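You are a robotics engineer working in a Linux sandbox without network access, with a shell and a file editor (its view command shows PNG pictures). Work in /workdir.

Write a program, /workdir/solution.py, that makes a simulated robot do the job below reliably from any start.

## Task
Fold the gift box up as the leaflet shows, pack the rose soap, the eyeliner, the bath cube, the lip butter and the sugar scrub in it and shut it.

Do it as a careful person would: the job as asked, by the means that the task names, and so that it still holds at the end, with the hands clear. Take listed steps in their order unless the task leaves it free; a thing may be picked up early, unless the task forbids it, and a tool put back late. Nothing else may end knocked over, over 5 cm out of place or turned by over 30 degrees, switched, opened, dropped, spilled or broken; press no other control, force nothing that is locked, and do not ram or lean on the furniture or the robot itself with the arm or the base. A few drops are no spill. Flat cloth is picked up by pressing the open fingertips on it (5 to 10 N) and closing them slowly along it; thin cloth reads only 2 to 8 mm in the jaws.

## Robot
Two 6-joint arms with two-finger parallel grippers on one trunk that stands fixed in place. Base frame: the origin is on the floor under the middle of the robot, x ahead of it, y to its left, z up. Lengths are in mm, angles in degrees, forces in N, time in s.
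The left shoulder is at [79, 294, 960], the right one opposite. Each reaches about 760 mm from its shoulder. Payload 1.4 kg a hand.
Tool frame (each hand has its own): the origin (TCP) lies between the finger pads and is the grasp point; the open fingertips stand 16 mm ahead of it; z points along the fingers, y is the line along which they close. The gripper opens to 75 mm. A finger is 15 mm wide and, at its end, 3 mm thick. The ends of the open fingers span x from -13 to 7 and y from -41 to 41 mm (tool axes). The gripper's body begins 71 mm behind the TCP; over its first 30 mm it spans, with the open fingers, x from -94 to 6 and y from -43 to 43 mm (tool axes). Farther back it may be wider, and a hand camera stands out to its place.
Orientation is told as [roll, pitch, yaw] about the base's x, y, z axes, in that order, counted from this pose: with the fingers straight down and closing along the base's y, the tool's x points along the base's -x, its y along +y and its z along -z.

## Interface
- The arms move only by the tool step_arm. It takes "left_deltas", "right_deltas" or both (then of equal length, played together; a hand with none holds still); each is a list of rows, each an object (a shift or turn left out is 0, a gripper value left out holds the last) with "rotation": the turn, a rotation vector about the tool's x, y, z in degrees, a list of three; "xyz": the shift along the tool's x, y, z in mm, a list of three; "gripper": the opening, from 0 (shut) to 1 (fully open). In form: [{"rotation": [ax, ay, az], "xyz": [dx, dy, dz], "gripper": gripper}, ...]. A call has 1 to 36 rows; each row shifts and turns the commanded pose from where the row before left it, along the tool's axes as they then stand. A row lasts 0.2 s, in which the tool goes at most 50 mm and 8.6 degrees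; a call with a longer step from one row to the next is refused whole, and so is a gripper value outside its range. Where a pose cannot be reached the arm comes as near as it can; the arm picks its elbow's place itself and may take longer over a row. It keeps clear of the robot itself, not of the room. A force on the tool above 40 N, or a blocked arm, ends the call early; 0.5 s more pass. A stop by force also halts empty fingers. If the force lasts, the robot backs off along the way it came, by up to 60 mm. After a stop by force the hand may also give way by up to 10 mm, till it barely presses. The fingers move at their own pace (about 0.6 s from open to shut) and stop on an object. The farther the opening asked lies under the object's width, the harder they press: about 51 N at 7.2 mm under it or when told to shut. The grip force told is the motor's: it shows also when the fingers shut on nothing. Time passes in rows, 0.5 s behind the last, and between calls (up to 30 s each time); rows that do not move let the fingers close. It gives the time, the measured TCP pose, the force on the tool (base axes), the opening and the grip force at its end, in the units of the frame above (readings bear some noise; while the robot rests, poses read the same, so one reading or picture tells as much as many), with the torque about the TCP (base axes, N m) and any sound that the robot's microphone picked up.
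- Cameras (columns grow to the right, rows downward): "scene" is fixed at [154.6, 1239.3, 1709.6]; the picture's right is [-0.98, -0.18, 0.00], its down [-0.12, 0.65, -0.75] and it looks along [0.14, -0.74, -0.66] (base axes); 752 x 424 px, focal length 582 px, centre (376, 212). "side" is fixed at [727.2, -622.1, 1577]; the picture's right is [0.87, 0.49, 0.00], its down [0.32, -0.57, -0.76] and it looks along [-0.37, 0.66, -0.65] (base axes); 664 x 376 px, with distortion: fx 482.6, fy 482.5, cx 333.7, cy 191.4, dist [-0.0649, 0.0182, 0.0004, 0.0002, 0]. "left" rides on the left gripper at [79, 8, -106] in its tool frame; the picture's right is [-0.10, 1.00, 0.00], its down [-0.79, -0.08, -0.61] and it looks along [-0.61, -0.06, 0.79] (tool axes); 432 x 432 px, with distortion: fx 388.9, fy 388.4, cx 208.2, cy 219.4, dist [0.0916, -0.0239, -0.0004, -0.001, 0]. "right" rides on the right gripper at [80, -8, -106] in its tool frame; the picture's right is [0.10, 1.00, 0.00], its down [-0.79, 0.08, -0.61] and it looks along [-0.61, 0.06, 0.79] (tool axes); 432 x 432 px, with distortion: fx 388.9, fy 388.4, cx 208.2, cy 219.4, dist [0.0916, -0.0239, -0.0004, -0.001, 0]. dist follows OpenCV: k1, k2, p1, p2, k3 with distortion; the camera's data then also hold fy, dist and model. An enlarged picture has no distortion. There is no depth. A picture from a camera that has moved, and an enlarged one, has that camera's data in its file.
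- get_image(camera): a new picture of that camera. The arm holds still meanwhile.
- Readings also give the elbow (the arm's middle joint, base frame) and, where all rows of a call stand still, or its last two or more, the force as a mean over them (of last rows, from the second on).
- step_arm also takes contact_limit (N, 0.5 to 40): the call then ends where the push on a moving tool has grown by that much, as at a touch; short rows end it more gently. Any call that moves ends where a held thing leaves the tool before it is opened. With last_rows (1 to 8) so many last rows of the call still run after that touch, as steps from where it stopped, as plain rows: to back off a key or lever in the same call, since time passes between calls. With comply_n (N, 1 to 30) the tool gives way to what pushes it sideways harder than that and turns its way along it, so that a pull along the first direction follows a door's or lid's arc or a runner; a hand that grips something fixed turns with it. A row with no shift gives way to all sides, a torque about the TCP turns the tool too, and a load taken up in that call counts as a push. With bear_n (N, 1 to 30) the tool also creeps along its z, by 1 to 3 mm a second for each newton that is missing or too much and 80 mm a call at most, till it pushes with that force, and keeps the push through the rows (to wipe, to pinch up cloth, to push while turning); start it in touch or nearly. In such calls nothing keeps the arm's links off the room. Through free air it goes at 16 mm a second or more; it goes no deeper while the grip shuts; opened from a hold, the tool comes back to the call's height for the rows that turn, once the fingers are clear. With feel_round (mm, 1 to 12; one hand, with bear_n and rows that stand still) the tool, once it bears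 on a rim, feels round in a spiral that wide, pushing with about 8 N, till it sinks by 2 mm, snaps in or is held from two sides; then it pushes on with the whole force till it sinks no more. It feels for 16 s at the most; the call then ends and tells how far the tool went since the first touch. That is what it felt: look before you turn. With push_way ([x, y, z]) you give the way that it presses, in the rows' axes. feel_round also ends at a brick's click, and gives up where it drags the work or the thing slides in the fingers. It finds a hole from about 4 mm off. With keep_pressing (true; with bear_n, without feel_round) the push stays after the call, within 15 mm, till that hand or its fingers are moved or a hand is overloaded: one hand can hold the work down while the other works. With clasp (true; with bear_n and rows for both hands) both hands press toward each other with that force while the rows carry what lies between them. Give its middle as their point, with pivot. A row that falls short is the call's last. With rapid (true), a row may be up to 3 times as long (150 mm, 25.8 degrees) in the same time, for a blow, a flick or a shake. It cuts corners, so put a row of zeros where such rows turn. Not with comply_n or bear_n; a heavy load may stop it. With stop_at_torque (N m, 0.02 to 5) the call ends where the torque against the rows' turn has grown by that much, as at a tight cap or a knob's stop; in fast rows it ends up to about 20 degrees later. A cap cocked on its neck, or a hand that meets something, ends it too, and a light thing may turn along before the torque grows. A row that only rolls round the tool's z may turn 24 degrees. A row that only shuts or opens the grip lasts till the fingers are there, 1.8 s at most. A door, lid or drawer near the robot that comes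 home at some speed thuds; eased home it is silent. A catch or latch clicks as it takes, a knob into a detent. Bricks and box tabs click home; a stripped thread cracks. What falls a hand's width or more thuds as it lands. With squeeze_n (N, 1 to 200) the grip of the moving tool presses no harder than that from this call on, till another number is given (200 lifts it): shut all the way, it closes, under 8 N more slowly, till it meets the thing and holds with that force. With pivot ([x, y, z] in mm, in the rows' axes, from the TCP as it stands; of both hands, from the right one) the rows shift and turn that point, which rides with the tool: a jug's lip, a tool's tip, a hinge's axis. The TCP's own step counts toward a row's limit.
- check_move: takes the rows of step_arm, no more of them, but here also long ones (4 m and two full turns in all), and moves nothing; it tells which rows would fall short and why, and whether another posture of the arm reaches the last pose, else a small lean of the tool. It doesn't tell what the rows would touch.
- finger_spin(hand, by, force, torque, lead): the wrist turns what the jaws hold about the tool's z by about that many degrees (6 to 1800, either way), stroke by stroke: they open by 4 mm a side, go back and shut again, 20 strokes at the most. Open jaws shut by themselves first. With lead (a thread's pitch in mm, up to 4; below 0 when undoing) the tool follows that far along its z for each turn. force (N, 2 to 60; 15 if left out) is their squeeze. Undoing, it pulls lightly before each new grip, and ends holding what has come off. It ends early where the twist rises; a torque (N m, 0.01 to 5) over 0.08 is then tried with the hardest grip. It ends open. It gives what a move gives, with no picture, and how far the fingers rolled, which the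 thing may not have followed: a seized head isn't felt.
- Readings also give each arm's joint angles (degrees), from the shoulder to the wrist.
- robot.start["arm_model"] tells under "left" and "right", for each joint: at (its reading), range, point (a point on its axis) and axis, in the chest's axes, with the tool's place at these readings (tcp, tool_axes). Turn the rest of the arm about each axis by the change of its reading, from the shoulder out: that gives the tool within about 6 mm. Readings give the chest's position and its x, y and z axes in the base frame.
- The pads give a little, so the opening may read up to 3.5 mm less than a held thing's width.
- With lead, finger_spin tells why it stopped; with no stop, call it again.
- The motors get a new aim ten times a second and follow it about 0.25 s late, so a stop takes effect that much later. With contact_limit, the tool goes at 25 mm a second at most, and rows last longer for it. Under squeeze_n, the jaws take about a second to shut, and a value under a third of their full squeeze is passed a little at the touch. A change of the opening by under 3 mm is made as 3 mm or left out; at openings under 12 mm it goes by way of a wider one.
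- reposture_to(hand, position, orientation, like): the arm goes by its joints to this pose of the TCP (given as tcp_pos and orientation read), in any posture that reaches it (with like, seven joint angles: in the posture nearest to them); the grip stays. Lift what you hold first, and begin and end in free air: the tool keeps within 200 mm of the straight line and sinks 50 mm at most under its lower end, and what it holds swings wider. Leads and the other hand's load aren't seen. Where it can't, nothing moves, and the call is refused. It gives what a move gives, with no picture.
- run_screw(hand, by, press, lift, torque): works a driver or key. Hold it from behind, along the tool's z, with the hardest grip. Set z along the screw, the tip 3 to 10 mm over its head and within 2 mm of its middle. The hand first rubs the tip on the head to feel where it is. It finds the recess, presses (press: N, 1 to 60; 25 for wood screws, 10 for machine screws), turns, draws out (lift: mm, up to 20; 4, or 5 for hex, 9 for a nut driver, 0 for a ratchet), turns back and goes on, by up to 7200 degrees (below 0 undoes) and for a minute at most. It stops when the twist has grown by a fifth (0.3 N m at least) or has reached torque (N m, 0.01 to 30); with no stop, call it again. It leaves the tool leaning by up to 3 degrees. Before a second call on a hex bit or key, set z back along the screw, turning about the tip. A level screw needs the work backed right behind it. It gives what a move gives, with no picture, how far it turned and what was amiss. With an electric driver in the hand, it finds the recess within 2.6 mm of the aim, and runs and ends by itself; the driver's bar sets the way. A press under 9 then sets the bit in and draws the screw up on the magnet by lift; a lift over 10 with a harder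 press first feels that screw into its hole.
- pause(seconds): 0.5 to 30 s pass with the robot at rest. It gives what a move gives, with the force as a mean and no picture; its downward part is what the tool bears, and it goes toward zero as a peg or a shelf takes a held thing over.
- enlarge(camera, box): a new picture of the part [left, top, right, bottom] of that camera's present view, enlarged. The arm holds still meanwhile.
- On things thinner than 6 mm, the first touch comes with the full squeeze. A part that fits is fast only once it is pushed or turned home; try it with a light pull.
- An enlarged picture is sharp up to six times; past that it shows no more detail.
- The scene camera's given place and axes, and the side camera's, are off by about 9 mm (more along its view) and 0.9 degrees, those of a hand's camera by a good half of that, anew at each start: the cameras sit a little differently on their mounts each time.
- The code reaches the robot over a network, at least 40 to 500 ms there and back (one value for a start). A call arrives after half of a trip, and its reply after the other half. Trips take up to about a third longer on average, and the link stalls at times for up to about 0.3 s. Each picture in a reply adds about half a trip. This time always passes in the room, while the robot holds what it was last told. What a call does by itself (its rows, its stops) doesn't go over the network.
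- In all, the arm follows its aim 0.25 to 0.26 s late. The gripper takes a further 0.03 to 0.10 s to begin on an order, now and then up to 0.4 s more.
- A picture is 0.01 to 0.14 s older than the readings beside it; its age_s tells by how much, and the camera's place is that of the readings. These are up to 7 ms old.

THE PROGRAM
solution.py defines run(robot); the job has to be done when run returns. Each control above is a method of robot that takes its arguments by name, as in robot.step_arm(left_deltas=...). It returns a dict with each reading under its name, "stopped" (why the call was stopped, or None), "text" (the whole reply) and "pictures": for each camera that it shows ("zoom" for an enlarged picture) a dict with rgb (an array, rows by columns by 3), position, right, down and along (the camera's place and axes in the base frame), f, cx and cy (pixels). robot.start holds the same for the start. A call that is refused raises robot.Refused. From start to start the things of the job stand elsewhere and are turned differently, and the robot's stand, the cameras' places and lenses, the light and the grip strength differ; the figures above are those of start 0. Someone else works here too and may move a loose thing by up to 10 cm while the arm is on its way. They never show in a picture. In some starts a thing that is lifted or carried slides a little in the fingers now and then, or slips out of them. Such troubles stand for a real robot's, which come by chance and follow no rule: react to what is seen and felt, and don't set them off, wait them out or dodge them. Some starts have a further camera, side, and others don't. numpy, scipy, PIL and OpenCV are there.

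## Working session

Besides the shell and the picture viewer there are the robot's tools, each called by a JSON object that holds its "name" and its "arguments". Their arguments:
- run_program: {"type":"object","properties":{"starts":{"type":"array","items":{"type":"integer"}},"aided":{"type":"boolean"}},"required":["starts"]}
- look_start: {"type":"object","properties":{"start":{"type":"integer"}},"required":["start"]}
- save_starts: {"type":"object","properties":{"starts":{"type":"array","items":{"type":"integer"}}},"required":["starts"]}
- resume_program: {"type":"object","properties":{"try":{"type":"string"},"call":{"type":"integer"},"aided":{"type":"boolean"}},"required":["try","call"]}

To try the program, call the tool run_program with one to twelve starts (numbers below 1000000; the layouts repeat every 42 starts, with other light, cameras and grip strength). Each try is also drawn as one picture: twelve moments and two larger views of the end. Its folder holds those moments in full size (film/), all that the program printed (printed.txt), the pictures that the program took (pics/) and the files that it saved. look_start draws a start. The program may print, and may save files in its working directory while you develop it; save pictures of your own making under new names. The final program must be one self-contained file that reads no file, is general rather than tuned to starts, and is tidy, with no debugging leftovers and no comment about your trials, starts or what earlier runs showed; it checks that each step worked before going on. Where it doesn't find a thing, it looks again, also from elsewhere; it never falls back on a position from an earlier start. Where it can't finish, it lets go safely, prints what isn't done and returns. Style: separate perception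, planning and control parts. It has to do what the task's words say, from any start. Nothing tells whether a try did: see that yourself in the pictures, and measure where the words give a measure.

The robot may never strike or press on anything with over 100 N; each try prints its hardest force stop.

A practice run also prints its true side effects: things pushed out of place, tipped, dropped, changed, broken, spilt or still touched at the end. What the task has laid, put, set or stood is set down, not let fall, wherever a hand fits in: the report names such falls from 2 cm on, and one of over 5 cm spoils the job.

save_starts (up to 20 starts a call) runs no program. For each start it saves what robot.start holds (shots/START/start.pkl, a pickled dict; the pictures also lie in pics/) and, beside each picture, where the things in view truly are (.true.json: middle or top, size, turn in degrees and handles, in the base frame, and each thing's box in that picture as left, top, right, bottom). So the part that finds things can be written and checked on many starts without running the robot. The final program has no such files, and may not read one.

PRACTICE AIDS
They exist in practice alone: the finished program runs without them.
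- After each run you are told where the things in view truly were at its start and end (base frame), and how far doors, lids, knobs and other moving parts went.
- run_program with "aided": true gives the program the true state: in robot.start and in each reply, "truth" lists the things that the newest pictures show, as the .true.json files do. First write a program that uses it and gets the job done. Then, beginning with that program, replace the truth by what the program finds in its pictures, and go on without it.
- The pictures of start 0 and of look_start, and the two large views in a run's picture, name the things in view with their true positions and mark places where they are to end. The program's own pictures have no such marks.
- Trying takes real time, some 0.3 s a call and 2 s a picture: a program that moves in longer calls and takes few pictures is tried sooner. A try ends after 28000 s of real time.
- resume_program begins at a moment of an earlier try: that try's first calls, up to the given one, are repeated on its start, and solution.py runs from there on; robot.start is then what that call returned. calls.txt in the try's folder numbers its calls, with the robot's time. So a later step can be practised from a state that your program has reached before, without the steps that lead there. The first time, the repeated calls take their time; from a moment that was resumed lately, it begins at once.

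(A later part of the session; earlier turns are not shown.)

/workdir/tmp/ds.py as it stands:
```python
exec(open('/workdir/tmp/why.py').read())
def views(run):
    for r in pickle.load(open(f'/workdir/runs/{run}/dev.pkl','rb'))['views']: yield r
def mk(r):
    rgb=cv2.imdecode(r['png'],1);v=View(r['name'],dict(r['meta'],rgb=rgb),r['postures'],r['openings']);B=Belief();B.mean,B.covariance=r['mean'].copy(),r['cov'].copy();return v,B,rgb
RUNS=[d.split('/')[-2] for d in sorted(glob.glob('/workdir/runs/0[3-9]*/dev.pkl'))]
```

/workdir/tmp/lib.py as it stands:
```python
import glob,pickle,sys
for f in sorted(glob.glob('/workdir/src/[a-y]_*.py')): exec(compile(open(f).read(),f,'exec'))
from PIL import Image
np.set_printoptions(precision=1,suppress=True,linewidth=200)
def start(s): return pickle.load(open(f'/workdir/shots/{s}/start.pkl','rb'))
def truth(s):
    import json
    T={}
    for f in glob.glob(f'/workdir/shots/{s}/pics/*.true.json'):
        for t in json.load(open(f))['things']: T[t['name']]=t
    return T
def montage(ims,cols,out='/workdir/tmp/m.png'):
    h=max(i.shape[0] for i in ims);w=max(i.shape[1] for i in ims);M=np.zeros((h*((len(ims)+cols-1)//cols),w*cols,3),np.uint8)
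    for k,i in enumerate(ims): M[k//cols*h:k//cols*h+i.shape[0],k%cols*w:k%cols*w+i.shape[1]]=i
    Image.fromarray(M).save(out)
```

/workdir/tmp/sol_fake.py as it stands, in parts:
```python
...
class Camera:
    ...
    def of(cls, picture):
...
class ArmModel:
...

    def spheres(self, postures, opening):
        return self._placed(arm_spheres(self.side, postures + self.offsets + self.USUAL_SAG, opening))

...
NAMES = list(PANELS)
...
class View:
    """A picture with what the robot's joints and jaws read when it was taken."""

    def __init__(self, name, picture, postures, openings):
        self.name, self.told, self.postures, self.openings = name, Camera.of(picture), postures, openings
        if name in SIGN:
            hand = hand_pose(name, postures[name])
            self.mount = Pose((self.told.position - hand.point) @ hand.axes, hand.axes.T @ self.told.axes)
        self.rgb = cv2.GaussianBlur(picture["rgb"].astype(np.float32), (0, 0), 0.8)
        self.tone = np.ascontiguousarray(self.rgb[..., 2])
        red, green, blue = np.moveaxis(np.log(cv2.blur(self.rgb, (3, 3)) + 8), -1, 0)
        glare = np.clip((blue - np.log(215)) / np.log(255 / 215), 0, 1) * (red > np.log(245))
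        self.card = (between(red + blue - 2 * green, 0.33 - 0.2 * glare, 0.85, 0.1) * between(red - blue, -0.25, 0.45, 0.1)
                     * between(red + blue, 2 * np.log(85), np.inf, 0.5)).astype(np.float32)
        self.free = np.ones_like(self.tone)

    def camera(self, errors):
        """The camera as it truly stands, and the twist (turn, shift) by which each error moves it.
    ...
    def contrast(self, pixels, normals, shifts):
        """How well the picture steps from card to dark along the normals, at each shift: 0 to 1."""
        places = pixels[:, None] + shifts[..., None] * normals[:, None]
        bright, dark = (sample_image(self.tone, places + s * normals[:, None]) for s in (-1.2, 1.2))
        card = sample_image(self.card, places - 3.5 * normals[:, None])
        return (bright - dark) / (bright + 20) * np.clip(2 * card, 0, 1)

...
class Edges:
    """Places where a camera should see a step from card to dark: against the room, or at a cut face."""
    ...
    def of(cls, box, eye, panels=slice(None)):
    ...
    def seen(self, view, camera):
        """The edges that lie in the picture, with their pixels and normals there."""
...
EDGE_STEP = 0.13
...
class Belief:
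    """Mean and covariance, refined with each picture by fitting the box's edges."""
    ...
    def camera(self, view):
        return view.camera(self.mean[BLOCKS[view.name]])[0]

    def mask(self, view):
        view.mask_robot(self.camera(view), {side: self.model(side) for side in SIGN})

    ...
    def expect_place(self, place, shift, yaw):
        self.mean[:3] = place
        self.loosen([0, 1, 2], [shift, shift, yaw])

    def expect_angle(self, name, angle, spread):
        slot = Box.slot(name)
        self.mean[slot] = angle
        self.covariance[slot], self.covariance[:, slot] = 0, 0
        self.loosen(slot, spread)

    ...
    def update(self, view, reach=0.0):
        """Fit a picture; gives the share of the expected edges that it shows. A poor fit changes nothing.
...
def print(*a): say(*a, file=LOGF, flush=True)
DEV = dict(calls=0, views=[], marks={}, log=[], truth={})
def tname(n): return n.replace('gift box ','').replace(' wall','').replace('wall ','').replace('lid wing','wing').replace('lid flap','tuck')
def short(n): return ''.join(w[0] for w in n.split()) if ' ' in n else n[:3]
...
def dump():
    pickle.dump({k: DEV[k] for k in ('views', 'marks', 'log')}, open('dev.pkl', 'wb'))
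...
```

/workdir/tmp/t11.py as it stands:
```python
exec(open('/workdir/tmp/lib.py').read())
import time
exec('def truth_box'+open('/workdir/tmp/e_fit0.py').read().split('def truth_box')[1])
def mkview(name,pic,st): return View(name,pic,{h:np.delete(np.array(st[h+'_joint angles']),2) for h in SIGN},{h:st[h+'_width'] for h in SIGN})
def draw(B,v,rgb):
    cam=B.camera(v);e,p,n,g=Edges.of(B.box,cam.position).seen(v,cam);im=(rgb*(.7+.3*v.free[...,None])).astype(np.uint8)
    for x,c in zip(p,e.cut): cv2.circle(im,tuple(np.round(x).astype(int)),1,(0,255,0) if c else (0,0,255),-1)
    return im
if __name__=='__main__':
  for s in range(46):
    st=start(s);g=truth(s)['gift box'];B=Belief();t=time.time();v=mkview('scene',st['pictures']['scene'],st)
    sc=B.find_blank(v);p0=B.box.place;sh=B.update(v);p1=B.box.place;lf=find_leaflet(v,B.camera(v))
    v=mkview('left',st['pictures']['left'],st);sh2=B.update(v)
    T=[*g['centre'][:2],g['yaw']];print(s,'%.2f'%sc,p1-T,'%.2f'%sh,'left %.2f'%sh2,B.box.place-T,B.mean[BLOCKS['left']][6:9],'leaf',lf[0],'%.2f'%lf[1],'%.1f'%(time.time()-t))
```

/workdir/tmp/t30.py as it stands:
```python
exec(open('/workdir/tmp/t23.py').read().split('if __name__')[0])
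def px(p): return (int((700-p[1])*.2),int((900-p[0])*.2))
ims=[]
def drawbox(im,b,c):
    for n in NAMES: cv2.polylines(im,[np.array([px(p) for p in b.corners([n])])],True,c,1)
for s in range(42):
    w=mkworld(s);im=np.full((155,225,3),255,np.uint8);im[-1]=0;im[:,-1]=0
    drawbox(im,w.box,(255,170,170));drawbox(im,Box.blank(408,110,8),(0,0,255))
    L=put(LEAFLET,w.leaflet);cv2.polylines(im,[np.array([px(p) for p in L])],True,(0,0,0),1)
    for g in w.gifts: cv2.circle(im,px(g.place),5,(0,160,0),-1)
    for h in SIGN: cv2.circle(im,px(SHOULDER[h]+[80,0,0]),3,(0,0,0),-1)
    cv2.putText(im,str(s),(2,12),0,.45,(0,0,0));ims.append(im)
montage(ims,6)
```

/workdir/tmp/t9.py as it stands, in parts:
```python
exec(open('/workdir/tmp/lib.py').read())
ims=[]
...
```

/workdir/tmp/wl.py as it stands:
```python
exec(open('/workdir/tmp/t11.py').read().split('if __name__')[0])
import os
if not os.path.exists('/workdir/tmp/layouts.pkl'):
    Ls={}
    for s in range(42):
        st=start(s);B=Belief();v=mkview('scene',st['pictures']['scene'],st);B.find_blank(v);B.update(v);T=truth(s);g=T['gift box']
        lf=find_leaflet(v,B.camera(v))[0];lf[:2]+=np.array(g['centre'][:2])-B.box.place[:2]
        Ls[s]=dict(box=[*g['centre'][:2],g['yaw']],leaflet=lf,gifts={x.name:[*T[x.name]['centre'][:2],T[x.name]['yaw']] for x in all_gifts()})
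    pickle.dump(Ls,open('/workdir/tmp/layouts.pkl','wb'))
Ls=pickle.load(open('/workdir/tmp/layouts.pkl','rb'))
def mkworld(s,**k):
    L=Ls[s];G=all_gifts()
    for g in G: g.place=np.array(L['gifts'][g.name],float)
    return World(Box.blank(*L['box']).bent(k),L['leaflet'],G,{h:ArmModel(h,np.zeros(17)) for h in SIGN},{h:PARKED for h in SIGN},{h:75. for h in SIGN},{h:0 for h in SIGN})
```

```bash
cd /workdir; awk '/MARK pack/{f=1} f' runs/048_start41/log.txt | cut -c1-230 | head -60; echo ======; cat runs/047_start4/printed.txt | cut -c1-230 | head -50
```

```text
MARK pack 680 t1401 389,94,10 fro=90 inn=100 lw=96 rbe=85 rfe=90 rs=89 top=79 tuc=64
PLAN 680 1s r at [ -4 -77  58] z [-0.   0.5 -0.9] x [-0.9  0.4  0.2] c-5 | l at [  1 264  63] z [-0.  -0.6 -0.8] x [-0.5 -0.7  0.5] c9 | r at [  0 -84 123] z [-0.   0.5 -0.9] x [-0.   0.9  0.5] c-7
  touch #686 t1413 r [ -5.1 -75.8  61.2] tilt-24.7 F [-4 -2  6] w0.0/0 g34 | 389,94,10 fro=90 inn=100 lfe=90 ls=89 rfe=91 rs=89 top=79 tuc=64
  insist #687 t1414 r [ -2.8 -78.2  61.7] tilt-24.0 F [ 1  3 17] w0.0/0 g34 | 389,94,10 fro=90 inn=100 lfe=90 ls=89 rfe=90 rs=89 top=79 tuc=64
  insist #691 t1424 l [ -2.8 -12.4 125.9] tilt10.6 F [0 2 4] w0.0/0 g36 | 389,94,10 fro=90 inn=100 lfe=90 lw=96 lid=55 rfe=90 rw=91 top=79 tuc=64
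  insist #692 t1426 l [ 0.9 43.5 89.8] tilt-11.3 F [-1 -1  3] w0.0/0 g36 | 389,94,10 bac=88 fro=90 inn=100 lfe=90 lw=96 lid=58 rfe=90 top=79 tuc=60
  insist #693 t1428 r [  -1.7 -127.9  150.2] tilt-23.8 F [-1 -1 -2] w0.0/0 g35 | 389,94,10 bac=88 lbe=90 lw=96 lid=58 rbe=90 rs=89 rw=91 top=79 tuc=60
  insist #694 t1429 l [-0.8 39.6 78.5] tilt-11.0 F [-2  1  2] w0.0/0 g36 | 389,94,10 bac=90 lbe=90 ls=89 lw=96 lid=65 rbe=90 rs=89 rw=91 tuc=60
  look #696 right 0.48 [-10.    1.4  -0.2] rbe-5
  insist #700 t1439 r [ -2.  -70.1  91.1] tilt0.4 F [ 0 -2  0] w0.0/0 g35 | 387,105,10 bac=86 fro=90 inn=100 lw=96 lid=75 rfe=90 rw=91 top=79 tuc=85
  insist #701 t1442 r [ -1.9 -80.3  57.6] tilt1.0 F [ 1 -8  3] w0.0/0 g35 | 387,106,10 bac=91 fro=90 inn=100 lfe=90 lw=96 lid=73 rfe=91 top=79 tuc=91
  insist #701 t1442 l [-0.8 33.5 75.6] tilt-10.4 F [-2 14 24] w0.0/0 g36 | 387,106,10 bac=91 fro=90 inn=100 lfe=90 lw=96 lid=73 rfe=91 top=79 tuc=91
  insist #702 t1444 r [  -3.1 -119.3  104.5] tilt1.5 F [ 1  0 -1] w0.0/0 g35 | 388,99,10 bac=90 fro=90 lbe=90 lw=96 lid=80 rbe=90 rw=91 top=79 tuc=66
  insist #703 t1446 l [ -4.9 -44.8  67.8] tilt9.5 F [-2  1  1] w0.0/0 g36 | 396,40,10 bac=90 fro=90 inn=100 lw=96 lid=82 rbe=90 rw=91 top=79 tuc=52
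  insist #704 t1447 l [ -2.7 -49.9  61.2] tilt9.9 F [-2  6 16] w0.0/0 g36 | 398,35,9 bac=90 fro=90 inn=100 lw=96 lid=88 rbe=90 rw=91 top=79 tuc=17
  insist #706 t1454 l [ -6.2 -50.4 131.4] tilt9.7 F [-1  0 -1] w0.0/0 g37 | 398,35,9 fro=90 inn=100 lfe=90 lw=96 lid=75 rfe=90 rw=91 top=79 tuc=36
  look #707 scene 0.18 [-19.   60.4   0.8] tuc+50 lid+13 lw-8
  look #709 right 0.20 [-19.   60.4  -0.2] bac+7 tuc+49 lid+30 lw-8
  look #713 right 0.10 [-7.  47.4 15.8] tuc+34 lid+27 lw-7
  look #714 scene 0.48 [ 12.7 -44.8   6.5] tuc+34 lid+27 lw-7
  look #716 right 0.01 [ 12.7 -44.8   7.5] bac+6 tuc+35 lid+28 lw-7
  look #718 right 0.01 [ 12.7 -44.8   7.5] bac+6 tuc+35 lid+28 lw-7
  look #719 scene 0.43 [ 12.7 -44.8   7.5] bac+6 tuc+35 lid+28 lw-7
  look #721 right 0.35 [ 12.7 -44.8   7.5] bac+6 tuc+35 lid+28 lw-7
  look #723 right 0.05 [ 12.7 -44.8   7.5] bac+6 tuc+35 lid+28 lw-7
  look #724 scene 0.46 [ 13.8 -47.9   8.3] bac+11 tuc+35 lid+5 lw-7
  look #726 right 0.00 [ 13.8 -47.9   8.3] bac+11 tuc+35 lid+5 lw-7
  look #728 right 0.01 [ 13.8 -47.9   8.3] bac+11 tuc+35 lid+5 lw-7
  look #729 scene 0.50 [ 13.7 -49.2   8.2] bac+12 tuc+35 lid+5 lw-7
TROUBLE 729 the box can't be made out
SEEN n13 399,-1,1 bac=94(+12) fro=88 inn=102 lbe=87(-2) lfe=86(-3) ls=110(+21) lw=88(-7) lid=64(+5) rbe=85(-4) rfe=91 rs=87(-2) rw=88(-2) top=79 tuc=85(+35)
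WRONG the box can't be made out {'left side': np.float64(21.121863059270424), 'back': np.float64(11.770224891434083), 'tuck': np.float64(34.73622991049973), 'left wing': np.float64(-6.802218545704903)} [ 13.7 -49.2   8.2]
  look #730 scene 0.35 [-10.5  -0.5   0. ] lid+5
  look #732 right 0.69 [-10.3  -3.3   0.2] 
  mark 732
PLAN 732 1s r at [ -4 -77  58] z [ 0.   0.5 -0.9] x [-0.9  0.4  0.2] c-5 | l at [  0   3 146] z [ 0.  -0.4 -0.9] x [-0.  -0.9  0.4] c-15 | r at [ -1 -84 129] z [ 0.   0.5 -0.9] x [-0.5  0.8  0.4] c-6
  touch #738 t1532 r [ -3.6 -75.8  60.9] tilt-24.4 F [ 0 -3  7] w0.0/0 g34 | 435,60,7 fro=90 inn=100 lfe=90 ls=89 lw=95 lid=61 rw=90 top=78 tuc=50
  insist #739 t1533 r [ -2.3 -77.5  60.6] tilt-24.4 F [ 0  0 18] w0.0/0 g35 | 435,60,7 fro=90 inn=101 lfe=90 ls=89 lw=95 lid=61 rw=90 top=78 tuc=50
  insist #743 t1542 l [ -1.  -14.5 129.8] tilt0.2 F [2 0 0] w0.0/0 g36 | 435,60,7 fro=90 inn=100 lfe=90 ls=90 lw=96 lid=64 rfe=90 top=79 tuc=50
  insist #744 t1544 l [ 0.4 45.9 88.3] tilt0.0 F [1 0 2] w0.0/0 g36 | 435,60,7 bac=84 fro=90 inn=100 lbe=89 lfe=90 lw=96 lid=68 top=79 tuc=50
  insist #745 t1546 r [   2.7 -125.2  149.4] tilt-24.5 F [-2  0 -1] w0.0/0 g35 | 435,60,7 bac=84 lbe=89 ls=90 lw=96 lid=68 rbe=89 rw=90 top=79 tuc=50
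  insist #746 t1548 l [ 0.2 39.1 79.1] tilt-0.2 F [0 1 2] w0.0/0 g35 | 435,60,7 bac=86 lbe=89 ls=90 lw=96 lid=74 rbe=89 rw=90 top=79 tuc=50
  look #748 right 0.02 [-59.3 -15.3 -13.8] lid-9 rbe-4
  insist #752 t1563 r [ -5.7 -71.8  93.5] tilt-13.3 F [-4 -2 -1] w0.0/0 g39 | 436,60,7 bac=86 inn=100 lbe=89 lfe=90 ls=90 lw=96 lid=75 top=79 tuc=53
  insist #753 t1565 r [ -7.6 -73.6  64.1] tilt-13.2 F [-4 -2  2] w0.0/0 g39 | 436,60,8 bac=90 inn=100 lbe=90 lfe=90 ls=90 lw=96 lid=82 top=79 tuc=53
  insist #753 t1565 l [ 1.5 31.1 68.2] tilt-0.0 F [0 3 3] w0.0/0 g36 | 436,60,8 bac=90 inn=100 lbe=90 lfe=90 ls=90 lw=96 lid=82 top=79 tuc=53
  insist #754 t1567 r [  -8.9 -113.9  113.4] tilt-13.3 F [ 3  0 -1] w0.0/0 g38 | 436,60,7 bac=90 lbe=90 lfe=90 ls=90 lw=96 lid=82 rbe=90 top=79 tuc=50
  insist #755 t1569 l [ -2.1 -45.7  69. ] tilt0.4 F [-2  2  1] w0.0/0 g36 | 431,25,14 fro=90 inn=100 lbe=90 lfe=90 ls=90 lw=96 lid=84 top=78 tuc=40
  insist #756 t1571 l [ -0.  -49.1  62.1] tilt0.5 F [-2  7 16] w0.0/0 g36 | 431,21,14 fro=90 inn=100 lbe=90 lfe=90 ls=90 lw=96 lid=88 top=78 tuc=13
  insist #758 t1578 l [ -1.9 -49.3 136. ] tilt1.2 F [ 0  1 -2] w0.0/0 g36 | 431,21,14 fro=90 inn=100 lfe=90 ls=90 lw=96 lid=61 rw=90 top=78 tuc=33
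  look #759 scene 0.02 [-55.3  23.7 -20.8] tuc+52 lid+27 lw-8
  look #761 left 0.66 [-18.5  15.6  -1.8] tuc+51 lid+34 lw-8
  look #763 right 0.56 [-17.8  15.9  -1.6] ls+6 bac+36 tuc+10 lid+34 lw-8
  look #765 right 0.44 [-17.8  15.9  -1.6] ls+6 fro-22 tuc+10 lid+34 lw-8
  look #767 right 0.66 [-17.4  16.1  -1.5] ls+6 bac+36 tuc+10 lid+34 lw-8
  look #769 right 0.25 [-17.4  16.1  -1.5] ls+6 fro-22 tuc+10 lid+34 lw-8
  look #771 right 0.46 [-17.3  16.2  -1.5] ls+6 bac+36 tuc+10 lid+34 lw-8
  look #772 scene 0.78 [-9.2 -8.7 -1.8] ls+6 bac+36 tuc+42 lid-53 lw-8
  look #774 left 0.29 [-9.2 -8.7 -1.8] ls+6 fro-22 rfe+6 tuc+42 lw-8
  look #776 right 0.25 [-9.2 -8.7 -1.8] ls+6 fro-22 tuc+42 lid-53 lw-8
======
```

View /workdir/runs/048_start41/film.png

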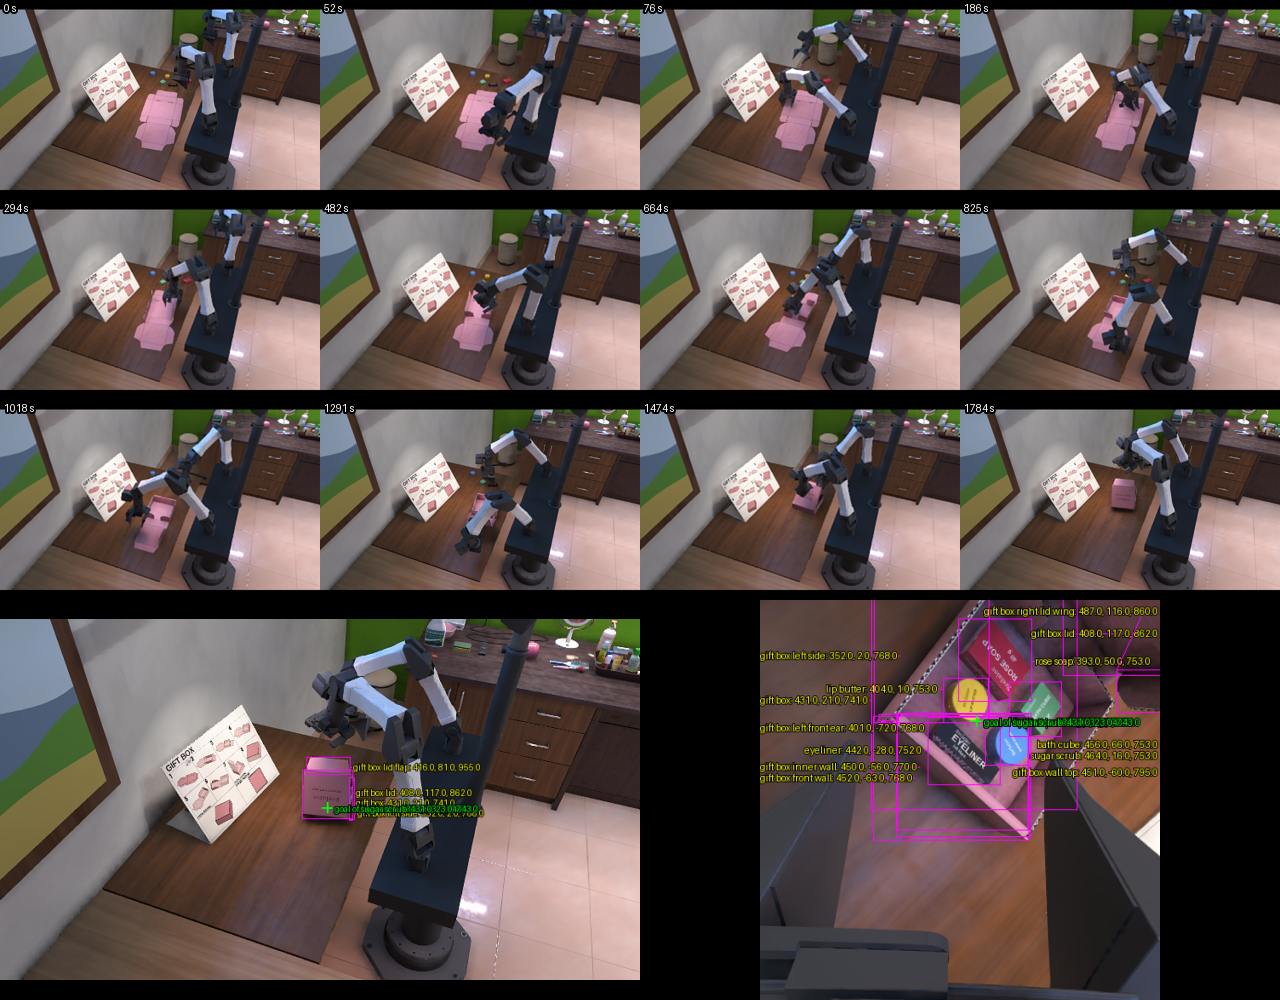

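```bash
cd /workdir; cat runs/047_start4/log.txt | cut -c1-200 | head -40; echo =====; awk '/MARK pack/{f=1} f' runs/048_start1/log.txt | cut -c1-210 | head -18; echo =====; awk '/MARK pack/{f=1} f' runs/048_start18/log.txt | cut -c1-210 | head -30
```

```text
shut r at [  0 -80  57] z [-0.   0.5 -0.9] x [-1.  0.  0.] l at [  1 264  63] z [ 0.  -0.6 -0.8] x [-0.5 -0.7  0.5]
  touch #482 t988 r [  0.1 -79.2  57.8] tilt-29.1 F [ 0 -1  6] w0.0/0 g0 | 397,43,-2 bac=35 fro=90 inn=91 lbe=85 ls=89 rbe=85 rfe=90 rs=89 top=88
  hold #483 t990 r [  0.4 -79.8  57.7] tilt-28.1 F [-2  0 18] w0.0/0 g0 | 397,43,-2 bac=35 fro=90 inn=91 lbe=85 ls=89 rbe=85 rfe=90 rs=89 top=88
  body #487 t998 l [ -2.9 107.5 179.5] tilt16.7 F [3 0 0] w0.0/0 g45 | 397,43,-2 fro=90 inn=91 ls=89 lw=95 lid=6 rfe=90 rw=89 top=88 tuc=64
  body #488 t1000 l [ -2.2  42.6 168.5] tilt14.4 F [-2  2  0] w0.0/0 g45 | 397,43,-2 fro=90 inn=91 ls=89 lw=95 lid=23 rfe=90 rw=89 top=88 tuc=64
  body #489 t1001 l [ -3.2  13.1 151.7] tilt12.8 F [-2  2  0] w0.0/0 g46 | 397,43,-2 fro=90 inn=91 ls=89 lw=95 lid=38 rfe=90 rw=89 top=88 tuc=64
  body #490 t1003 l [ -3.7  -9.6 128.3] tilt10.5 F [-2  2  0] w0.0/0 g46 | 397,43,-2 fro=90 inn=91 ls=89 lw=95 lid=53 rfe=90 rw=89 top=88 tuc=64
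  body #491 t1005 l [-2.9 47.7 86.4] tilt-10.8 F [-1  0  3] w0.0/0 g46 | 397,43,-2 bac=90 fro=90 inn=91 lbe=90 lw=95 lid=54 rfe=90 top=88 tuc=64
  body #493 t1007 r [  -0.7 -127.4  142.4] tilt-28.0 F [-3  0  0] w0.0/0 g0 | 397,43,-2 bac=90 lbe=90 ls=89 lw=95 lid=54 rbe=90 rw=89 top=88 tuc=64
  body #494 t1009 l [-3.5 42.  78.2] tilt-10.6 F [1 2 2] w0.0/0 g45 | 397,43,-2 bac=90 lbe=90 ls=89 lw=95 lid=64 rbe=90 rw=89 top=88 tuc=64
MARK half 494 t1009 397,43,-2 bac=90 lbe=90 ls=89 lw=95 lid=64 rbe=90 rw=89 top=88 tuc=64
tuck r at [ -1 -84 122] z [-0.   0.5 -0.9] x [-0.5  0.8  0.4]
  look #496 right 0.63 [-4.4  1.7  0.5] lbe-6 rbe-6
  body #500 t1017 r [  0.9 -88.2  98.4] tilt-13.4 F [-3 -2  1] w0.0/0 g0 | 397,43,-2 bac=90 fro=90 inn=91 lbe=90 lw=95 lid=66 rbe=90 top=88 tuc=70
  body #501 t1019 r [  1.3 -70.4  94.1] tilt-13.4 F [-1 -2  1] w0.0/0 g0 | 397,44,-2 bac=85 fro=90 inn=91 lbe=89 lw=95 lid=71 rbe=89 top=88 tuc=96
  body #503 t1021 r [  2.1 -75.6  74.7] tilt-13.4 F [-1 -3  1] w0.0/0 g0 | 397,44,-2 bac=87 fro=90 inn=91 lbe=89 lfe=90 lid=79 rfe=90 top=88 tuc=100
  body #503 t1021 l [-4.  36.3 70. ] tilt-9.9 F [-2  2  2] w0.0/0 g45 | 397,44,-2 bac=87 fro=90 inn=91 lbe=89 lfe=90 lid=79 rfe=90 top=88 tuc=100
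  body #504 t1022 r [  1.6 -76.1  60.7] tilt-13.4 F [ 1 -3  2] w0.0/0 g0 | 397,44,-2 bac=88 fro=90 inn=91 lbe=90 lfe=90 lid=83 rfe=90 top=88 tuc=103
  body #504 t1022 l [-2.8 35.6 66.3] tilt-9.9 F [1 2 4] w0.0/0 g45 | 397,44,-2 bac=88 fro=90 inn=91 lbe=90 lfe=90 lid=83 rfe=90 top=88 tuc=103
  body #506 t1025 r [   1.7 -115.1  109.7] tilt-13.3 F [ 0  0 -1] w0.0/0 g0 | 397,44,-2 bac=89 fro=90 lbe=90 lw=94 lid=83 rbe=90 rw=89 top=88 tuc=94
MARK tucked 506 t1025 397,44,-2 bac=89 fro=90 lbe=90 lw=94 lid=83 rbe=90 rw=89 top=88 tuc=94
  body #507 t1027 l [ -4.1 -43.2  67.3] tilt9.5 F [ 1  0 -1] w0.0/0 g45 | 396,36,-2 fro=90 inn=91 lfe=90 lw=94 lid=88 rfe=90 rw=89 top=88 tuc=92
  body #508 t1029 l [ -4.4 -41.3  53.5] tilt8.6 F [-1  4 10] w0.0/0 g45 | 396,36,-2 fro=90 inn=91 lfe=90 ls=90 lw=94 lid=92 rfe=90 top=88 tuc=88
  let_go #510 t1036 l [ -8.5 -36.4 123.6] tilt8.1 F [ 0  0 -2] w0.0/0 g45 | 396,36,-2 fro=90 inn=91 lfe=90 ls=90 lw=94 lid=92 rfe=90 top=88 tuc=88
MARK shut 512 t1046 396,36,-2 fro=90 inn=91 lfe=90 ls=90 lw=94 lid=92 rfe=90 top=88 tuc=88
=====
MARK pack 847 t1886 359,88,0 fro=90 inn=91 lfe=90 ls=89 rbe=87 rfe=90 rs=89 top=88 tuc=60
PLAN 847 1s r at [ -4 -77  58] z [ 0.   0.5 -0.9] x [-0.9  0.4  0.2] c-5 | l at [  1 264  63] z [-0.  -0.6 -0.8] x [-0.5 -0.7  0.5] c9 | r at [ -1 -84 125] z [ 0.   0.5 -0.9] x [-0.5  0.8  0.4] c-6
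  touch #852 t1897 r [ -5.3 -75.   57.8] tilt-24.7 F [-1 -2  3] w0.0/0 g41 | 359,88,0 fro=90 inn=91 lfe=90 ls=89 lw=90 rfe=90 rs=89 top=88 tuc=60
  insist #855 t1901 r [ -5.1 -74.5  57.2] tilt-24.8 F [-1  3 15] w0.0/0 g41 | 359,88,0 fro=89 inn=91 lfe=90 ls=89 lw=90 rfe=90 rs=89 top=88 tuc=60
  insist #859 t1911 l [  3.7  -6.  131.7] tilt10.3 F [-3  7  7] w0.0/0 g44 | 359,88,0 fro=89 inn=91 lfe=90 lw=90 lid=59 rfe=90 rw=88 top=88 tuc=49
  insist #860 t1913 l [  7.3  29.6 103.4] tilt13.9 F [0 0 8] w0.0/0 g44 | 359,88,0 fro=89 inn=91 lfe=90 lw=90 lid=61 rfe=90 rw=87 top=88 tuc=40
  insist #861 t1916 r [  -5.3 -121.9  144. ] tilt-25.0 F [ 0  2 -2] w0.0/0 g41 | 359,88,0 bac=85 lbe=89 lw=90 lid=61 rbe=89 rs=89 rw=87 top=88 tuc=51
  insist #862 t1917 l [ 5.3 36.  82.6] tilt11.9 F [-2  0  3] w0.0/0 g45 | 359,88,0 bac=90 lbe=90 lw=90 lid=62 rbe=90 rs=89 rw=87 top=88 tuc=51
  look #864 right 0.26 [-4.6  3.8  0.5] lbe-7 lw-34 tuc+7
  insist #867 t1935 r [  2.8 -67.5  96.3] tilt-14.4 F [-3 -3  1] w0.0/0 g40 | 362,104,1 bac=86 fro=90 inn=91 lfe=90 lw=90 lid=75 rw=88 top=88 tuc=71
  insist #868 t1937 r [  0.9 -74.2  64.2] tilt-13.8 F [-1 -5  2] w0.0/0 g39 | 362,104,1 bac=87 fro=90 inn=91 lfe=90 lid=86 rfe=90 rw=88 top=88 tuc=52
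  insist #868 t1937 l [ 5.2 31.4 67.2] tilt10.5 F [-2  4  4] w0.0/0 g44 | 362,104,1 bac=87 fro=90 inn=91 lfe=90 lid=86 rfe=90 rw=88 top=88 tuc=52
  insist #869 t1940 r [   1.8 -112.9  112.3] tilt-13.8 F [ 2  1 -1] w0.0/0 g39 | 362,104,1 bac=89 lbe=90 lw=90 lid=85 rbe=90 rs=89 rw=88 top=88 tuc=53
  insist #870 t1942 l [  4.  -45.3  70.5] tilt10.0 F [-4  1  2] w0.0/0 g44 | 361,54,0 fro=90 inn=91 ls=89 lw=90 lid=83 rs=89 rw=88 top=88 tuc=51
  insist #871 t1944 l [  4.2 -47.   61.5] tilt9.9 F [ 0  7 17] w0.0/0 g44 | 361,53,0 fro=89 inn=91 ls=89 lw=90 lid=88 rs=89 rw=88 top=88 tuc=4
  insist #873 t1951 l [  8.1 -47.6 135.3] tilt10.1 F [ 2 -1 -2] w0.0/0 g44 | 361,53,0 fro=90 inn=91 lfe=90 lw=90 lid=75 rfe=90 rw=88 top=88 tuc=27
  look #874 scene 0.31 [-6.6 38.8  0.5] lid+13 tuc+58
  look #876 right 0.23 [-6.6 38.8  0.5] lid+27 tuc+57
=====
MARK pack 776 t1466 365,100,11 fro=90 inn=91 lbe=84 lfe=90 ls=89 rbe=86 rfe=90 rs=89 top=88
PLAN 776 1s r at [ -4 -77  58] z [ 0.   0.5 -0.9] x [-0.9  0.4  0.2] c-5 | l at [  1 256  80] z [ 0.  -0.6 -0.8] x [-0.5 -0.7  0.5] c8 | r at [ -1 -84 123] z [ 0.   0.5 -0.9] x [-0.5  0.8  0.4] c-6
  touch #784 t1482 r [ -6.1 -75.5  60.1] tilt-24.9 F [ 4 -3  9] w0.0/0 g39 | 365,100,11 fro=90 inn=91 lbe=84 lfe=91 ls=89 rbe=86 rfe=90 rs=89 top=88
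  insist #785 t1484 r [ -4.8 -77.6  59.2] tilt-24.4 F [ 2  0 18] w0.0/0 g38 | 365,100,11 fro=90 inn=91 lbe=84 lfe=90 ls=89 rbe=86 rfe=90 rs=89 top=89
  insist #789 t1493 l [ -0.  -13.3 126.9] tilt9.5 F [-2  5  5] w0.0/0 g38 | 365,100,11 fro=90 inn=91 lfe=90 lw=94 lid=55 rfe=90 rw=93 top=89 tuc=60
  insist #790 t1495 l [ 4.4 32.6 95. ] tilt12.4 F [0 0 6] w0.0/0 g38 | 365,100,11 fro=90 inn=91 lfe=90 lw=94 lid=64 rfe=90 rw=93 top=89 tuc=45
  insist #791 t1497 r [  -9.  -125.2  146.3] tilt-24.5 F [-4  0 -1] w0.0/0 g39 | 365,100,11 bac=85 lbe=89 lw=94 lid=65 rbe=89 rs=89 rw=93 top=88 tuc=50
  insist #792 t1499 l [ 3.1 36.4 79.1] tilt10.7 F [-1  1  2] w0.0/0 g38 | 365,100,11 bac=89 lbe=90 lw=94 lid=68 rbe=90 rs=89 rw=93 top=88 tuc=50
  look #794 right 0.23 [-4.2 -2.5 -0.7] lbe-9 tuc+11 rbe-5
  insist #798 t1511 r [ -3.  -72.7  91.9] tilt-13.3 F [-2 -3  0] w0.0/0 g38 | 364,104,11 bac=86 fro=90 inn=91 lw=94 lid=74 rbe=89 rw=93 top=88 tuc=88
  insist #799 t1513 r [ -5.  -81.7  56.8] tilt-12.1 F [-1 -8  3] w0.0/0 g39 | 364,105,11 bac=91 fro=90 inn=91 lfe=90 lid=73 rfe=90 rw=93 top=88 tuc=94
  insist #799 t1513 l [ 3.7 34.4 73.2] tilt-9.7 F [-2 17 26] w0.0/0 g39 | 364,105,11 bac=91 fro=90 inn=91 lfe=90 lid=73 rfe=90 rw=93 top=88 tuc=94
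  insist #800 t1515 r [  -8.6 -120.8  106.4] tilt-11.5 F [4 1 0] w0.0/0 g39 | 365,95,10 bac=91 fro=89 lbe=96 lw=94 lid=73 rbe=96 rw=93 top=88 tuc=92
  insist #801 t1517 l [  1.9 -33.4  73.8] tilt7.8 F [-3 18 26] w0.0/0 g39 | 375,39,10 bac=91 fro=89 inn=91 lw=94 lid=73 rbe=95 rw=93 top=88 tuc=92
  STOP 802 stopped in row 5 (left hand): the force on the tool passed its limit at 49 N (the readings []
  insist #802 t1518 l [ -2.7 -34.8  69.3] tilt7.6 F [0 0 3] w0.0/0 g0 | 374,38,10 bac=90 fro=90 inn=91 lw=94 lid=78 rbe=90 rw=93 top=88 tuc=68
TROUBLE 802 the left hand was stopped
  insist #803 t1520 l [ -6.  -25.4 132.6] tilt7.1 F [ 0  0 -1] w0.0/0 g0 | 374,38,10 fro=90 inn=91 lfe=90 lw=94 lid=74 rfe=90 rw=93 top=88 tuc=65
  look #804 scene 0.29 [-13.2  59.5   0.3] tuc+20 lw-6 lid+14 rw-5
  look #806 right 0.16 [-5.2 58.5  4.3] tuc+15 lw-6 lid+16 rw-5
  look #808 right 0.24 [-5.2 57.5  4.3] lbe-8 tuc+20 lw-6 lid+22 rw-5
  look #809 scene 0.76 [  5.1 -59.4  -0.5] lbe-89 tuc+20 lw-6 lid+22 rw-5
  look #811 right 0.08 [ -6.9 -36.4  -9.5] lbe-88 bac+19 tuc+20 lw-4 lid+35
  look #813 right 0.02 [ -6.9 -36.4  -9.5] lbe-88 bac+19 tuc+20 lw-4 lid+35
  look #814 scene 0.52 [ -4.  -43.5  -6. ] lbe-88 bac+19 tuc+20 lw-4 lid+35
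  look #816 right 0.00 [ -4.  -43.5  -6. ] lbe-88 bac+19 tuc+20 lw-4 lid+35
  look #818 right 0.00 [ -4.  -43.5  -6. ] lbe-88 bac+19 tuc+20 lw-4 lid+35
  look #819 scene 0.55 [ -3.8 -44.2  -5.6] lbe-89 bac+18 tuc+21 lw-4
  look #821 right 0.07 [ -3.8 -44.2  -5.6] lbe-89 bac+18 tuc+21 lw-4
  look #823 right 0.00 [ -3.8 -44.2  -5.6] lbe-89 bac+18 tuc+21 lw-4
```

```bash
cd /workdir
for s in 41 1 18 21 12 37; do echo == $s $(grep -c SEEN runs/048_start$s/log.txt); grep -B1 WRONG runs/048_start$s/log.txt | grep -v '^--' | python3 -c "
import sys,re
L=sys.stdin.read().split('\n')
for a,b in zip(L[::2],L[1::2]):
    b=re.sub(r'np.float64\((-?\d+)\.\d+\)',r'\1',b).replace(\"the box can't be made out\",'CANT').replace('WRONG','').replace(\"'\",'')
    print(a.split()[1],b[:150])
"; done
```

```text
== 41 41
n2  None {right front ear: 17, right back ear: 9} [-10.4  -4.   -0.2]
n2  None {left back ear: -82} [-10.3  -3.4  -0. ]
n3  None {left side: -18, left back ear: -86} [-10.3  -2.3  -0.5]
n2  None {left front ear: -92} [-10.7  -3.4  -0. ]
n2  None {right front ear: 8} [-10.3  -1.4   0.2]
n2  None {left side: -24, top: 11, left back ear: -87, inner: -10, right front ear: -8} [-12.3  -2.9  -0.4]
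n2  None {right front ear: -9} [-11.4  -3.1  -0.2]
n2  None {right front ear: -8, left wing: -21} [-11.7  -2.1  -0.3]
n9  None {left side: 36} [-11.8  -2.3  -0.1]
n2  None {left side: -14} [-12.2  -2.2   0.1]
n12  None {left side: -21, left back ear: -84, right front ear: -7} [-11.8  -3.4   0. ]
n3  None {top: 5} [-11.2  -1.9   0.1]
n3  None {tuck: -41} [-13.2  -1.3  -0.1]
n13  CANT {left side: 21, back: 11, tuck: 34, left wing: -6} [ 13.7 -49.2   8.2]
n11  CANT {left side: 6, front: -22, back: 35, right front ear: 5, tuck: 42, lid: -52, left wing: -7} [-8.8 -9.  -1.3]
n5  None {left side: -6} [-9.4 -9.2 -0.8]
n8  None {left side: -5} [-9.3 -9.3 -1.2]
== 1 50
n2  None {left back ear: -82} [-3.4 -0.5  0.2]
n2  None {left front ear: -80, left back ear: -84} [-3.3  1.3 -0.1]
n2  None {left side: -5, left back ear: -84} [-4.9  0.9 -0.2]
n2  None {left front ear: -90} [-5.2 -0.3  0.3]
n5  None {left front ear: -89, left side: -31, left back ear: -84, right side: -5} [-5.3  0.3  0.1]
n5  None {left side: 34, right front ear: -9} [-5.3 -0.1  0.2]
n3  None {left front ear: -7, left side: -36, inner: 5, left back ear: -82} [-5.9  0.2 -0.5]
n3  None {right front ear: -8} [-4.3  0.2  0.3]
n2  None {left front ear: -6, left side: -31, top: 5} [-5.9  0.1 -0.5]
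n9  None {left side: -24, left back ear: -83, right front ear: -8, right side: -5} [-5.8  0.  -0.3]
n13  CANT {lid: 26, tuck: 57} [ 27.  -55.7   6.5]
n13  CANT {left side: -6, tuck: -6} [34.3  6.8 19.6]
n2  None {left side: -21, right front ear: -10} [-3.1 -2.3 -0.1]
n3  None {right side: -7, right wing: -14, right back ear: -52} [-2.8 -4.1 -0.1]
== 18 39
n2  None {right front ear: 9, right back ear: 8} [-3.4 -3.9 -0.9]
n5  None {left side: -24, left back ear: -81} [-3.8 -4.4 -0.4]
n8  None {left side: -38, left back ear: -83} [-4.3 -3.9 -0.7]
n6  None {right front ear: -5} [-3.2 -3.4 -0.1]
n5  None {left front ear: -9, right front ear: -8} [-3.8 -3.9 -0.6]
n12  None {left side: -29, left back ear: -81, right front ear: -6} [-4.9 -3.3 -1. ]
n13  CANT {top: 5, right front ear: -9} [-4.2 -3.6 -1. ]
n2  None {left back ear: -80} [-3.9 -2.8 -1. ]
n5  None {left side: 32, front: -19, right front ear: -14, back: 5, right side: 22, lid: -7} [21.5 17.7 -0.5]
n13  CANT {left back ear: -88, back: 16, right side: -10, tuck: 20, right back ear: -74} [ -3.3 -45.   -4.3]
n13  CANT {left side: -5, left back ear: -83, back: 9, tuck: 32, left wing: -5, lid: -48} [ 10.2 -59.5   1.2]
n13  CANT {back: 18, tuck: 36, lid: 31} [-78.7  48.6 -42.8]
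n13  CANT {inner: 8} [-6.1 -6.8  0.7]
n6  None {left front ear: -9} [-7.2 -6.5 -0.4]
== 21 41
n2  None {left side: 77} [-6.1 -1.5  0.1]
n2  None {left side: 47} [-6.5 -2.  -0.3]
n2  None {right front ear: 10, right side: -6, right back ear: 10} [-6.9 -2.2 -0.6]
n9  CANT {} [-6.6 -1.9  0.1]
n2  None {left front ear: -72} [-7.2 -1.1 -0.6]
n8  None {left back ear: -86} [-7.6 -1.1 -0.6]
n13  CANT {right front ear: -7} [-7.2 -1.3 -0.4]
n13  CANT {} [-7.9 -0.2 -0.5]
n6  None {left side: -8, left back ear: -86} [-7.3  0.3 -0.3]
n13  CANT {top: 5, left side: 39} [-7.4 -0.6 -0.5]
n13  CANT {left side: -25, right front ear: -7, left back ear: -86} [-8.3  0.2 -0.7]
n12  None {right front ear: -9} [-7.9  0.1 -0.2]
n6  None {top: 10, inner: -6} [-8.9  0.7  0.1]
n12  CANT {left side: -24, left back ear: -85, lid: -19} [-10.8   5.5   0.4]
n13  CANT {top: -6, inner: 5, back: 80, lid: -35, tuck: 21, left wing: -9} [ -4.7 161.5  -1.3]
n12  CANT {front: -5, inner: 7, left side: 31, back: 80, lid: 46, tuck: 20, left wing: -8} [-8.4 12.6  2. ]
n12  CANT {top: 13, inner: -12, left side: -7, left back ear: -131, right wing: -12, lid: -6, tuck: 18, left wing: -15} [29.6 26.6 15.7]
== 12 21
n2  None {right front ear: 7, right back ear: 7} [-0.5  0.2  0. ]
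n2  None {right back ear: -5} [-0.  -1.1 -0.4]
n3  None {right front ear: 16} [ 0.2 -0.5 -0.2]
n2  None {right front ear: -76} [ 0.7 -1.1 -0.5]
== 37 3
```

```bash
cd /workdir; cat tmp/t23.py | head -40; cat tmp/t39.py; cat tmp/t40.py; grep -l "def draw" tmp/*.py
```

```text
exec(open('/workdir/tmp/wl.py').read())
def from_mark(run,n):
    R=pickle.loads(pickle.load(open(f'/workdir/runs/{run}/dev.pkl' if isinstance(run,str) else f'/workdir/tmp/dev{run}.pkl','rb'))['marks'][n]);G=all_gifts()
    for g,d in zip(G,R['gifts']): vars(g).update(d)
    B=Belief();B.mean,B.covariance=R['mean'],R['cov']
    return R,B,World(B.box,R['job']['leaflet'],G,{h:B.model(h) for h in SIGN},{h:np.delete(np.array(R['reading'][h+'_joint angles']),2) for h in SIGN},R['jaws'],{h:0 for h in SIGN})
if __name__=='__main__' and len(sys.argv)==1:
    R,B,w=from_mark('033_start4',95);print(B.mean[:16]);box=w.box
    hold,move=plan_pair(w,holds_on(box,'right',[('front',u,-120,0) for u in (0,-45,45)],22),[m for s in SIGN for m in ear_pushes(box,s,'left back ear',145)])
    for s in (move.hover,move.steps[0],move.steps[-1]): q=w.models['left'].posture(s.pose,True);print(q,hand_pose('left',q).backed(16).point,w.room('left',[s],move.work))
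    fl=FLAPS['right side']
    for flip in (1,-1):
        st=Pry('left',fl,*fl.section(box),40,0,flip);print(st.angle,[w.room('left',[s],('base','right side')) for s in st.key_steps()])
exec(open('/workdir/tmp/ds.py').read())
from multiprocessing import Pool
def case(run,r,prev,rng):
    T={n:t['now'] for n,t in r['truth'].items() if 'now' in t and t['call']==r['call']}
    ch=[n for n in T if abs(T[n]-prev.get(n,0))>8 and n!='top'];v,B,rgb=mk(r)
    for n in ch: B.expect_angle(n,T[n]+rng.choice([-1,1])*rng.uniform(8,35),20)
    return T,ch,v,B,rgb
def one(run):
    out=[];prev={};rng=np.random.default_rng(0)
    for i,r in enumerate(views(run)):
        if i==0: prev={n:Box(r['mean'][:BOX_VALUES])[n] for n in NAMES[1:]}
        T,ch,v,B,_=case(run,r,prev,rng);prev.update(T)
        if r['call']<20: continue
        t=time.time();sh=B.update(v);t=time.time()-t
        for n in T: out.append((run,r['call'],n,n in ch,T[n],B.box[n]-T[n],B.spread(n),sh,t))
    return out
if __name__=='__main__':
    R=sum(Pool(2).map(one,[r for r in RUNS if r>'034'],1),[]);C=[r for r in R if r[3]]
    print(len(C),'resolved',sum(r[6]<6 for r in C),'err',np.percentile([abs(r[5]) for r in C if r[6]<6],(50,80,95)),'time',np.percentile([r[8] for r in R],(50,95)))
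    for r in R:
        if r[6]>6 or abs(r[5])>5: print(r[0][:3]+r[0][9:],r[1],r[2],'*'*r[3],'%.0f %+.0f s%.1f %.2f'%r[4:8],end=' | ')
exec(open('/workdir/tmp/t39.py').read().split('if __name__')[0])
ims=[]
for run,calls in (('036_start4',(90,173,199)),('046_start4',(300,385,424))):
    prev={};rng=np.random.default_rng(0)
    for i,r in enumerate(views(run)):
        if i==0: prev={n:Box(r['mean'][:BOX_VALUES])[n] for n in NAMES[1:]}
        T,ch,v,B,rgb=case(run,r,prev,rng);prev.update(T)
        if r['call'] in calls: B.update(v);ims.append(draw(B,v,rgb))
montage(ims,3)
tmp/t11.py
tmp/t30.py
```

```bash
cd /workdir; cat tmp/wl.py; sed -n '/def draw/,/return/p' tmp/t30.py; cat > tmp/mkds.py <<'E'
# dataset: views with full true state
exec(open('/workdir/tmp/lib.py').read())
def tname(n): return n.replace('gift box ','').replace(' wall','').replace('wall ','').replace('lid wing','wing').replace('lid flap','tuck')
def load(run):
    D=pickle.load(open(f'/workdir/runs/{run}/dev.pkl','rb'));H={n:[] for n in NAMES[1:]};P=[]
    for e in D['log']:
        for t in e['r'].get('truth') or []:
            n=tname(t['name'])
            if n in H and 'now' in t: H[n].append((e['call'],t['now']))
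            if t['name']=='gift box': P.append((e['call'],[*t['centre'][:2],t['yaw']]))
    for r in D['views']:
        c=r['call'];near=lambda L:min(L,key=lambda x:abs(x[0]-c+.1)) if L else (c,0)
        r['true']=np.array(near(P)[1]+[near(H[n])[1] for n in NAMES[1:]],float);r['age']=np.array([near(H[n])[0]-c for n in NAMES[1:]]);r['run']=run
    return D['views']
if __name__=='__main__':
    for run in sys.argv[1:]:
        V=load(run);pickle.dump(V,open(f'/workdir/tmp/ds_{run}.pkl','wb'));print(run,len(V),sum('gift' in v for v in V),[int((np.abs(np.array([v['age'] for v in V]))[:,i]>8).mean()*100) for i in range(13)])
    print(NAMES[1:])
E
python3 tmp/mkds.py 048_start{41,1,18,21,12,37}
```

```text
exec(open('/workdir/tmp/t11.py').read().split('if __name__')[0])
import os
if not os.path.exists('/workdir/tmp/layouts.pkl'):
    Ls={}
    for s in range(42):
        st=start(s);B=Belief();v=mkview('scene',st['pictures']['scene'],st);B.find_blank(v);B.update(v);T=truth(s);g=T['gift box']
        lf=find_leaflet(v,B.camera(v))[0];lf[:2]+=np.array(g['centre'][:2])-B.box.place[:2]
        Ls[s]=dict(box=[*g['centre'][:2],g['yaw']],leaflet=lf,gifts={x.name:[*T[x.name]['centre'][:2],T[x.name]['yaw']] for x in all_gifts()})
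    pickle.dump(Ls,open('/workdir/tmp/layouts.pkl','wb'))
Ls=pickle.load(open('/workdir/tmp/layouts.pkl','rb'))
def mkworld(s,**k):
    L=Ls[s];G=all_gifts()
    for g in G: g.place=np.array(L['gifts'][g.name],float)
    return World(Box.blank(*L['box']).bent(k),L['leaflet'],G,{h:ArmModel(h,np.zeros(17)) for h in SIGN},{h:PARKED for h in SIGN},{h:75. for h in SIGN},{h:0 for h in SIGN})
def drawbox(im,b,c):
    for n in NAMES: cv2.polylines(im,[np.array([px(p) for p in b.corners([n])])],True,c,1)
for s in range(42):
    w=mkworld(s);im=np.full((155,225,3),255,np.uint8);im[-1]=0;im[:,-1]=0
    drawbox(im,w.box,(255,170,170));drawbox(im,Box.blank(408,110,8),(0,0,255))
    L=put(LEAFLET,w.leaflet);cv2.polylines(im,[np.array([px(p) for p in L])],True,(0,0,0),1)
    for g in w.gifts: cv2.circle(im,px(g.place),5,(0,160,0),-1)
    for h in SIGN: cv2.circle(im,px(SHOULDER[h]+[80,0,0]),3,(0,0,0),-1)
    cv2.putText(im,str(s),(2,12),0,.45,(0,0,0));ims.append(im)
montage(ims,6)
048_start41 256 38 [0, 0, 1, 10, 6, 16, 21, 0, 19, 0, 17, 9, 22]
048_start1 293 64 [0, 0, 1, 18, 21, 46, 16, 1, 13, 1, 34, 15, 41]
048_start18 323 66 [5, 0, 8, 2, 7, 17, 30, 2, 30, 3, 5, 7, 10]
048_start21 322 35 [3, 0, 1, 14, 17, 26, 15, 0, 6, 0, 8, 3, 26]
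048_start12 135 52 [0, 0, 3, 0, 48, 77, 0, 0, 3, 1, 5, 10, 68]
048_start37 122 104 [0, 0, 0, 0, 61, 63, 0, 0, 0, 0, 13, 1, 55]
['front', 'top', 'inner', 'back', 'lid', 'tuck', 'right side', 'left side', 'right front ear', 'left front ear', 'right back ear', 'left back ear', 'right wing', 'left wing']
```

```bash
cd /workdir; cat > tmp/dv.py <<'E'
exec(open('/workdir/tmp/lib.py').read())
import time
def short(n): return ''.join(w[0] for w in n.split()) if ' ' in n else n[:3]
def DS(s): return pickle.load(open(f'/workdir/tmp/ds_{s if "_" in str(s) else "048_start%d"%s}.pkl','rb'))
def mk(r):
    rgb=cv2.imdecode(r['png'],1);v=View(r['name'],dict(r['meta'],rgb=rgb),r['postures'],r['openings']);B=Belief();B.mean,B.covariance=r['mean'].copy(),r['cov'].copy();return v,B,rgb
def offset(V):
    d=[r['after'][:3]-r['true'][:3] for r in V if r.get('share',0)>.65 and r['call']>60];return np.median(d,0)
def trueB(r,off,sp=1.):
    v,B,rgb=mk(r);B.expect_place(r['true'][:3]+off,3,1)
    for n,a,age in zip(NAMES[1:],r['true'][3:],r['age']): B.expect_angle(n,a,sp if abs(age)<6 else 3)
    return v,B,rgb
def draw(B,v,rgb,text='',k=1):
    im=cv2.resize(rgb,None,fx=k,fy=k,interpolation=cv2.INTER_CUBIC);cam=B.camera(v);B.mask(v)
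    e,px,nr,g=Edges.of(B.box,cam.position).seen(v,cam);c=v.contrast(px,nr,np.linspace(-2,2,9)[None]).max(1)
    for p,ci in zip(px,c): cv2.circle(im,np.round((p+.5)*k-.5).astype(int),1,(0,255,0) if ci>EDGE_STEP else (0,0,255),-1)
    cv2.putText(im,text,(3,14),0,.5,(255,255,0));return im
E
cat > tmp/t50.py <<'E'
exec(open('/workdir/tmp/dv.py').read())
V=DS(int(sys.argv[1]));off=offset(V);a,b=int(sys.argv[2]),int(sys.argv[3]);ims=[]
R=[r for r in V if 'gift' not in r and a<=r['call']<=b and r['name']!='scene' and r['group']]
for r in [R[i] for i in np.linspace(0,len(R)-1,12).astype(int)]:
    v,B,rgb=trueB(r,off);B._search_angles=lambda*a:{};sh=B.update(v);ims.append(draw(B,v,rgb,'%d %.2f'%(r['call'],sh)))
montage(ims,4)
E
python3 tmp/t50.py 41 150 600
```

```text
(no output)
```

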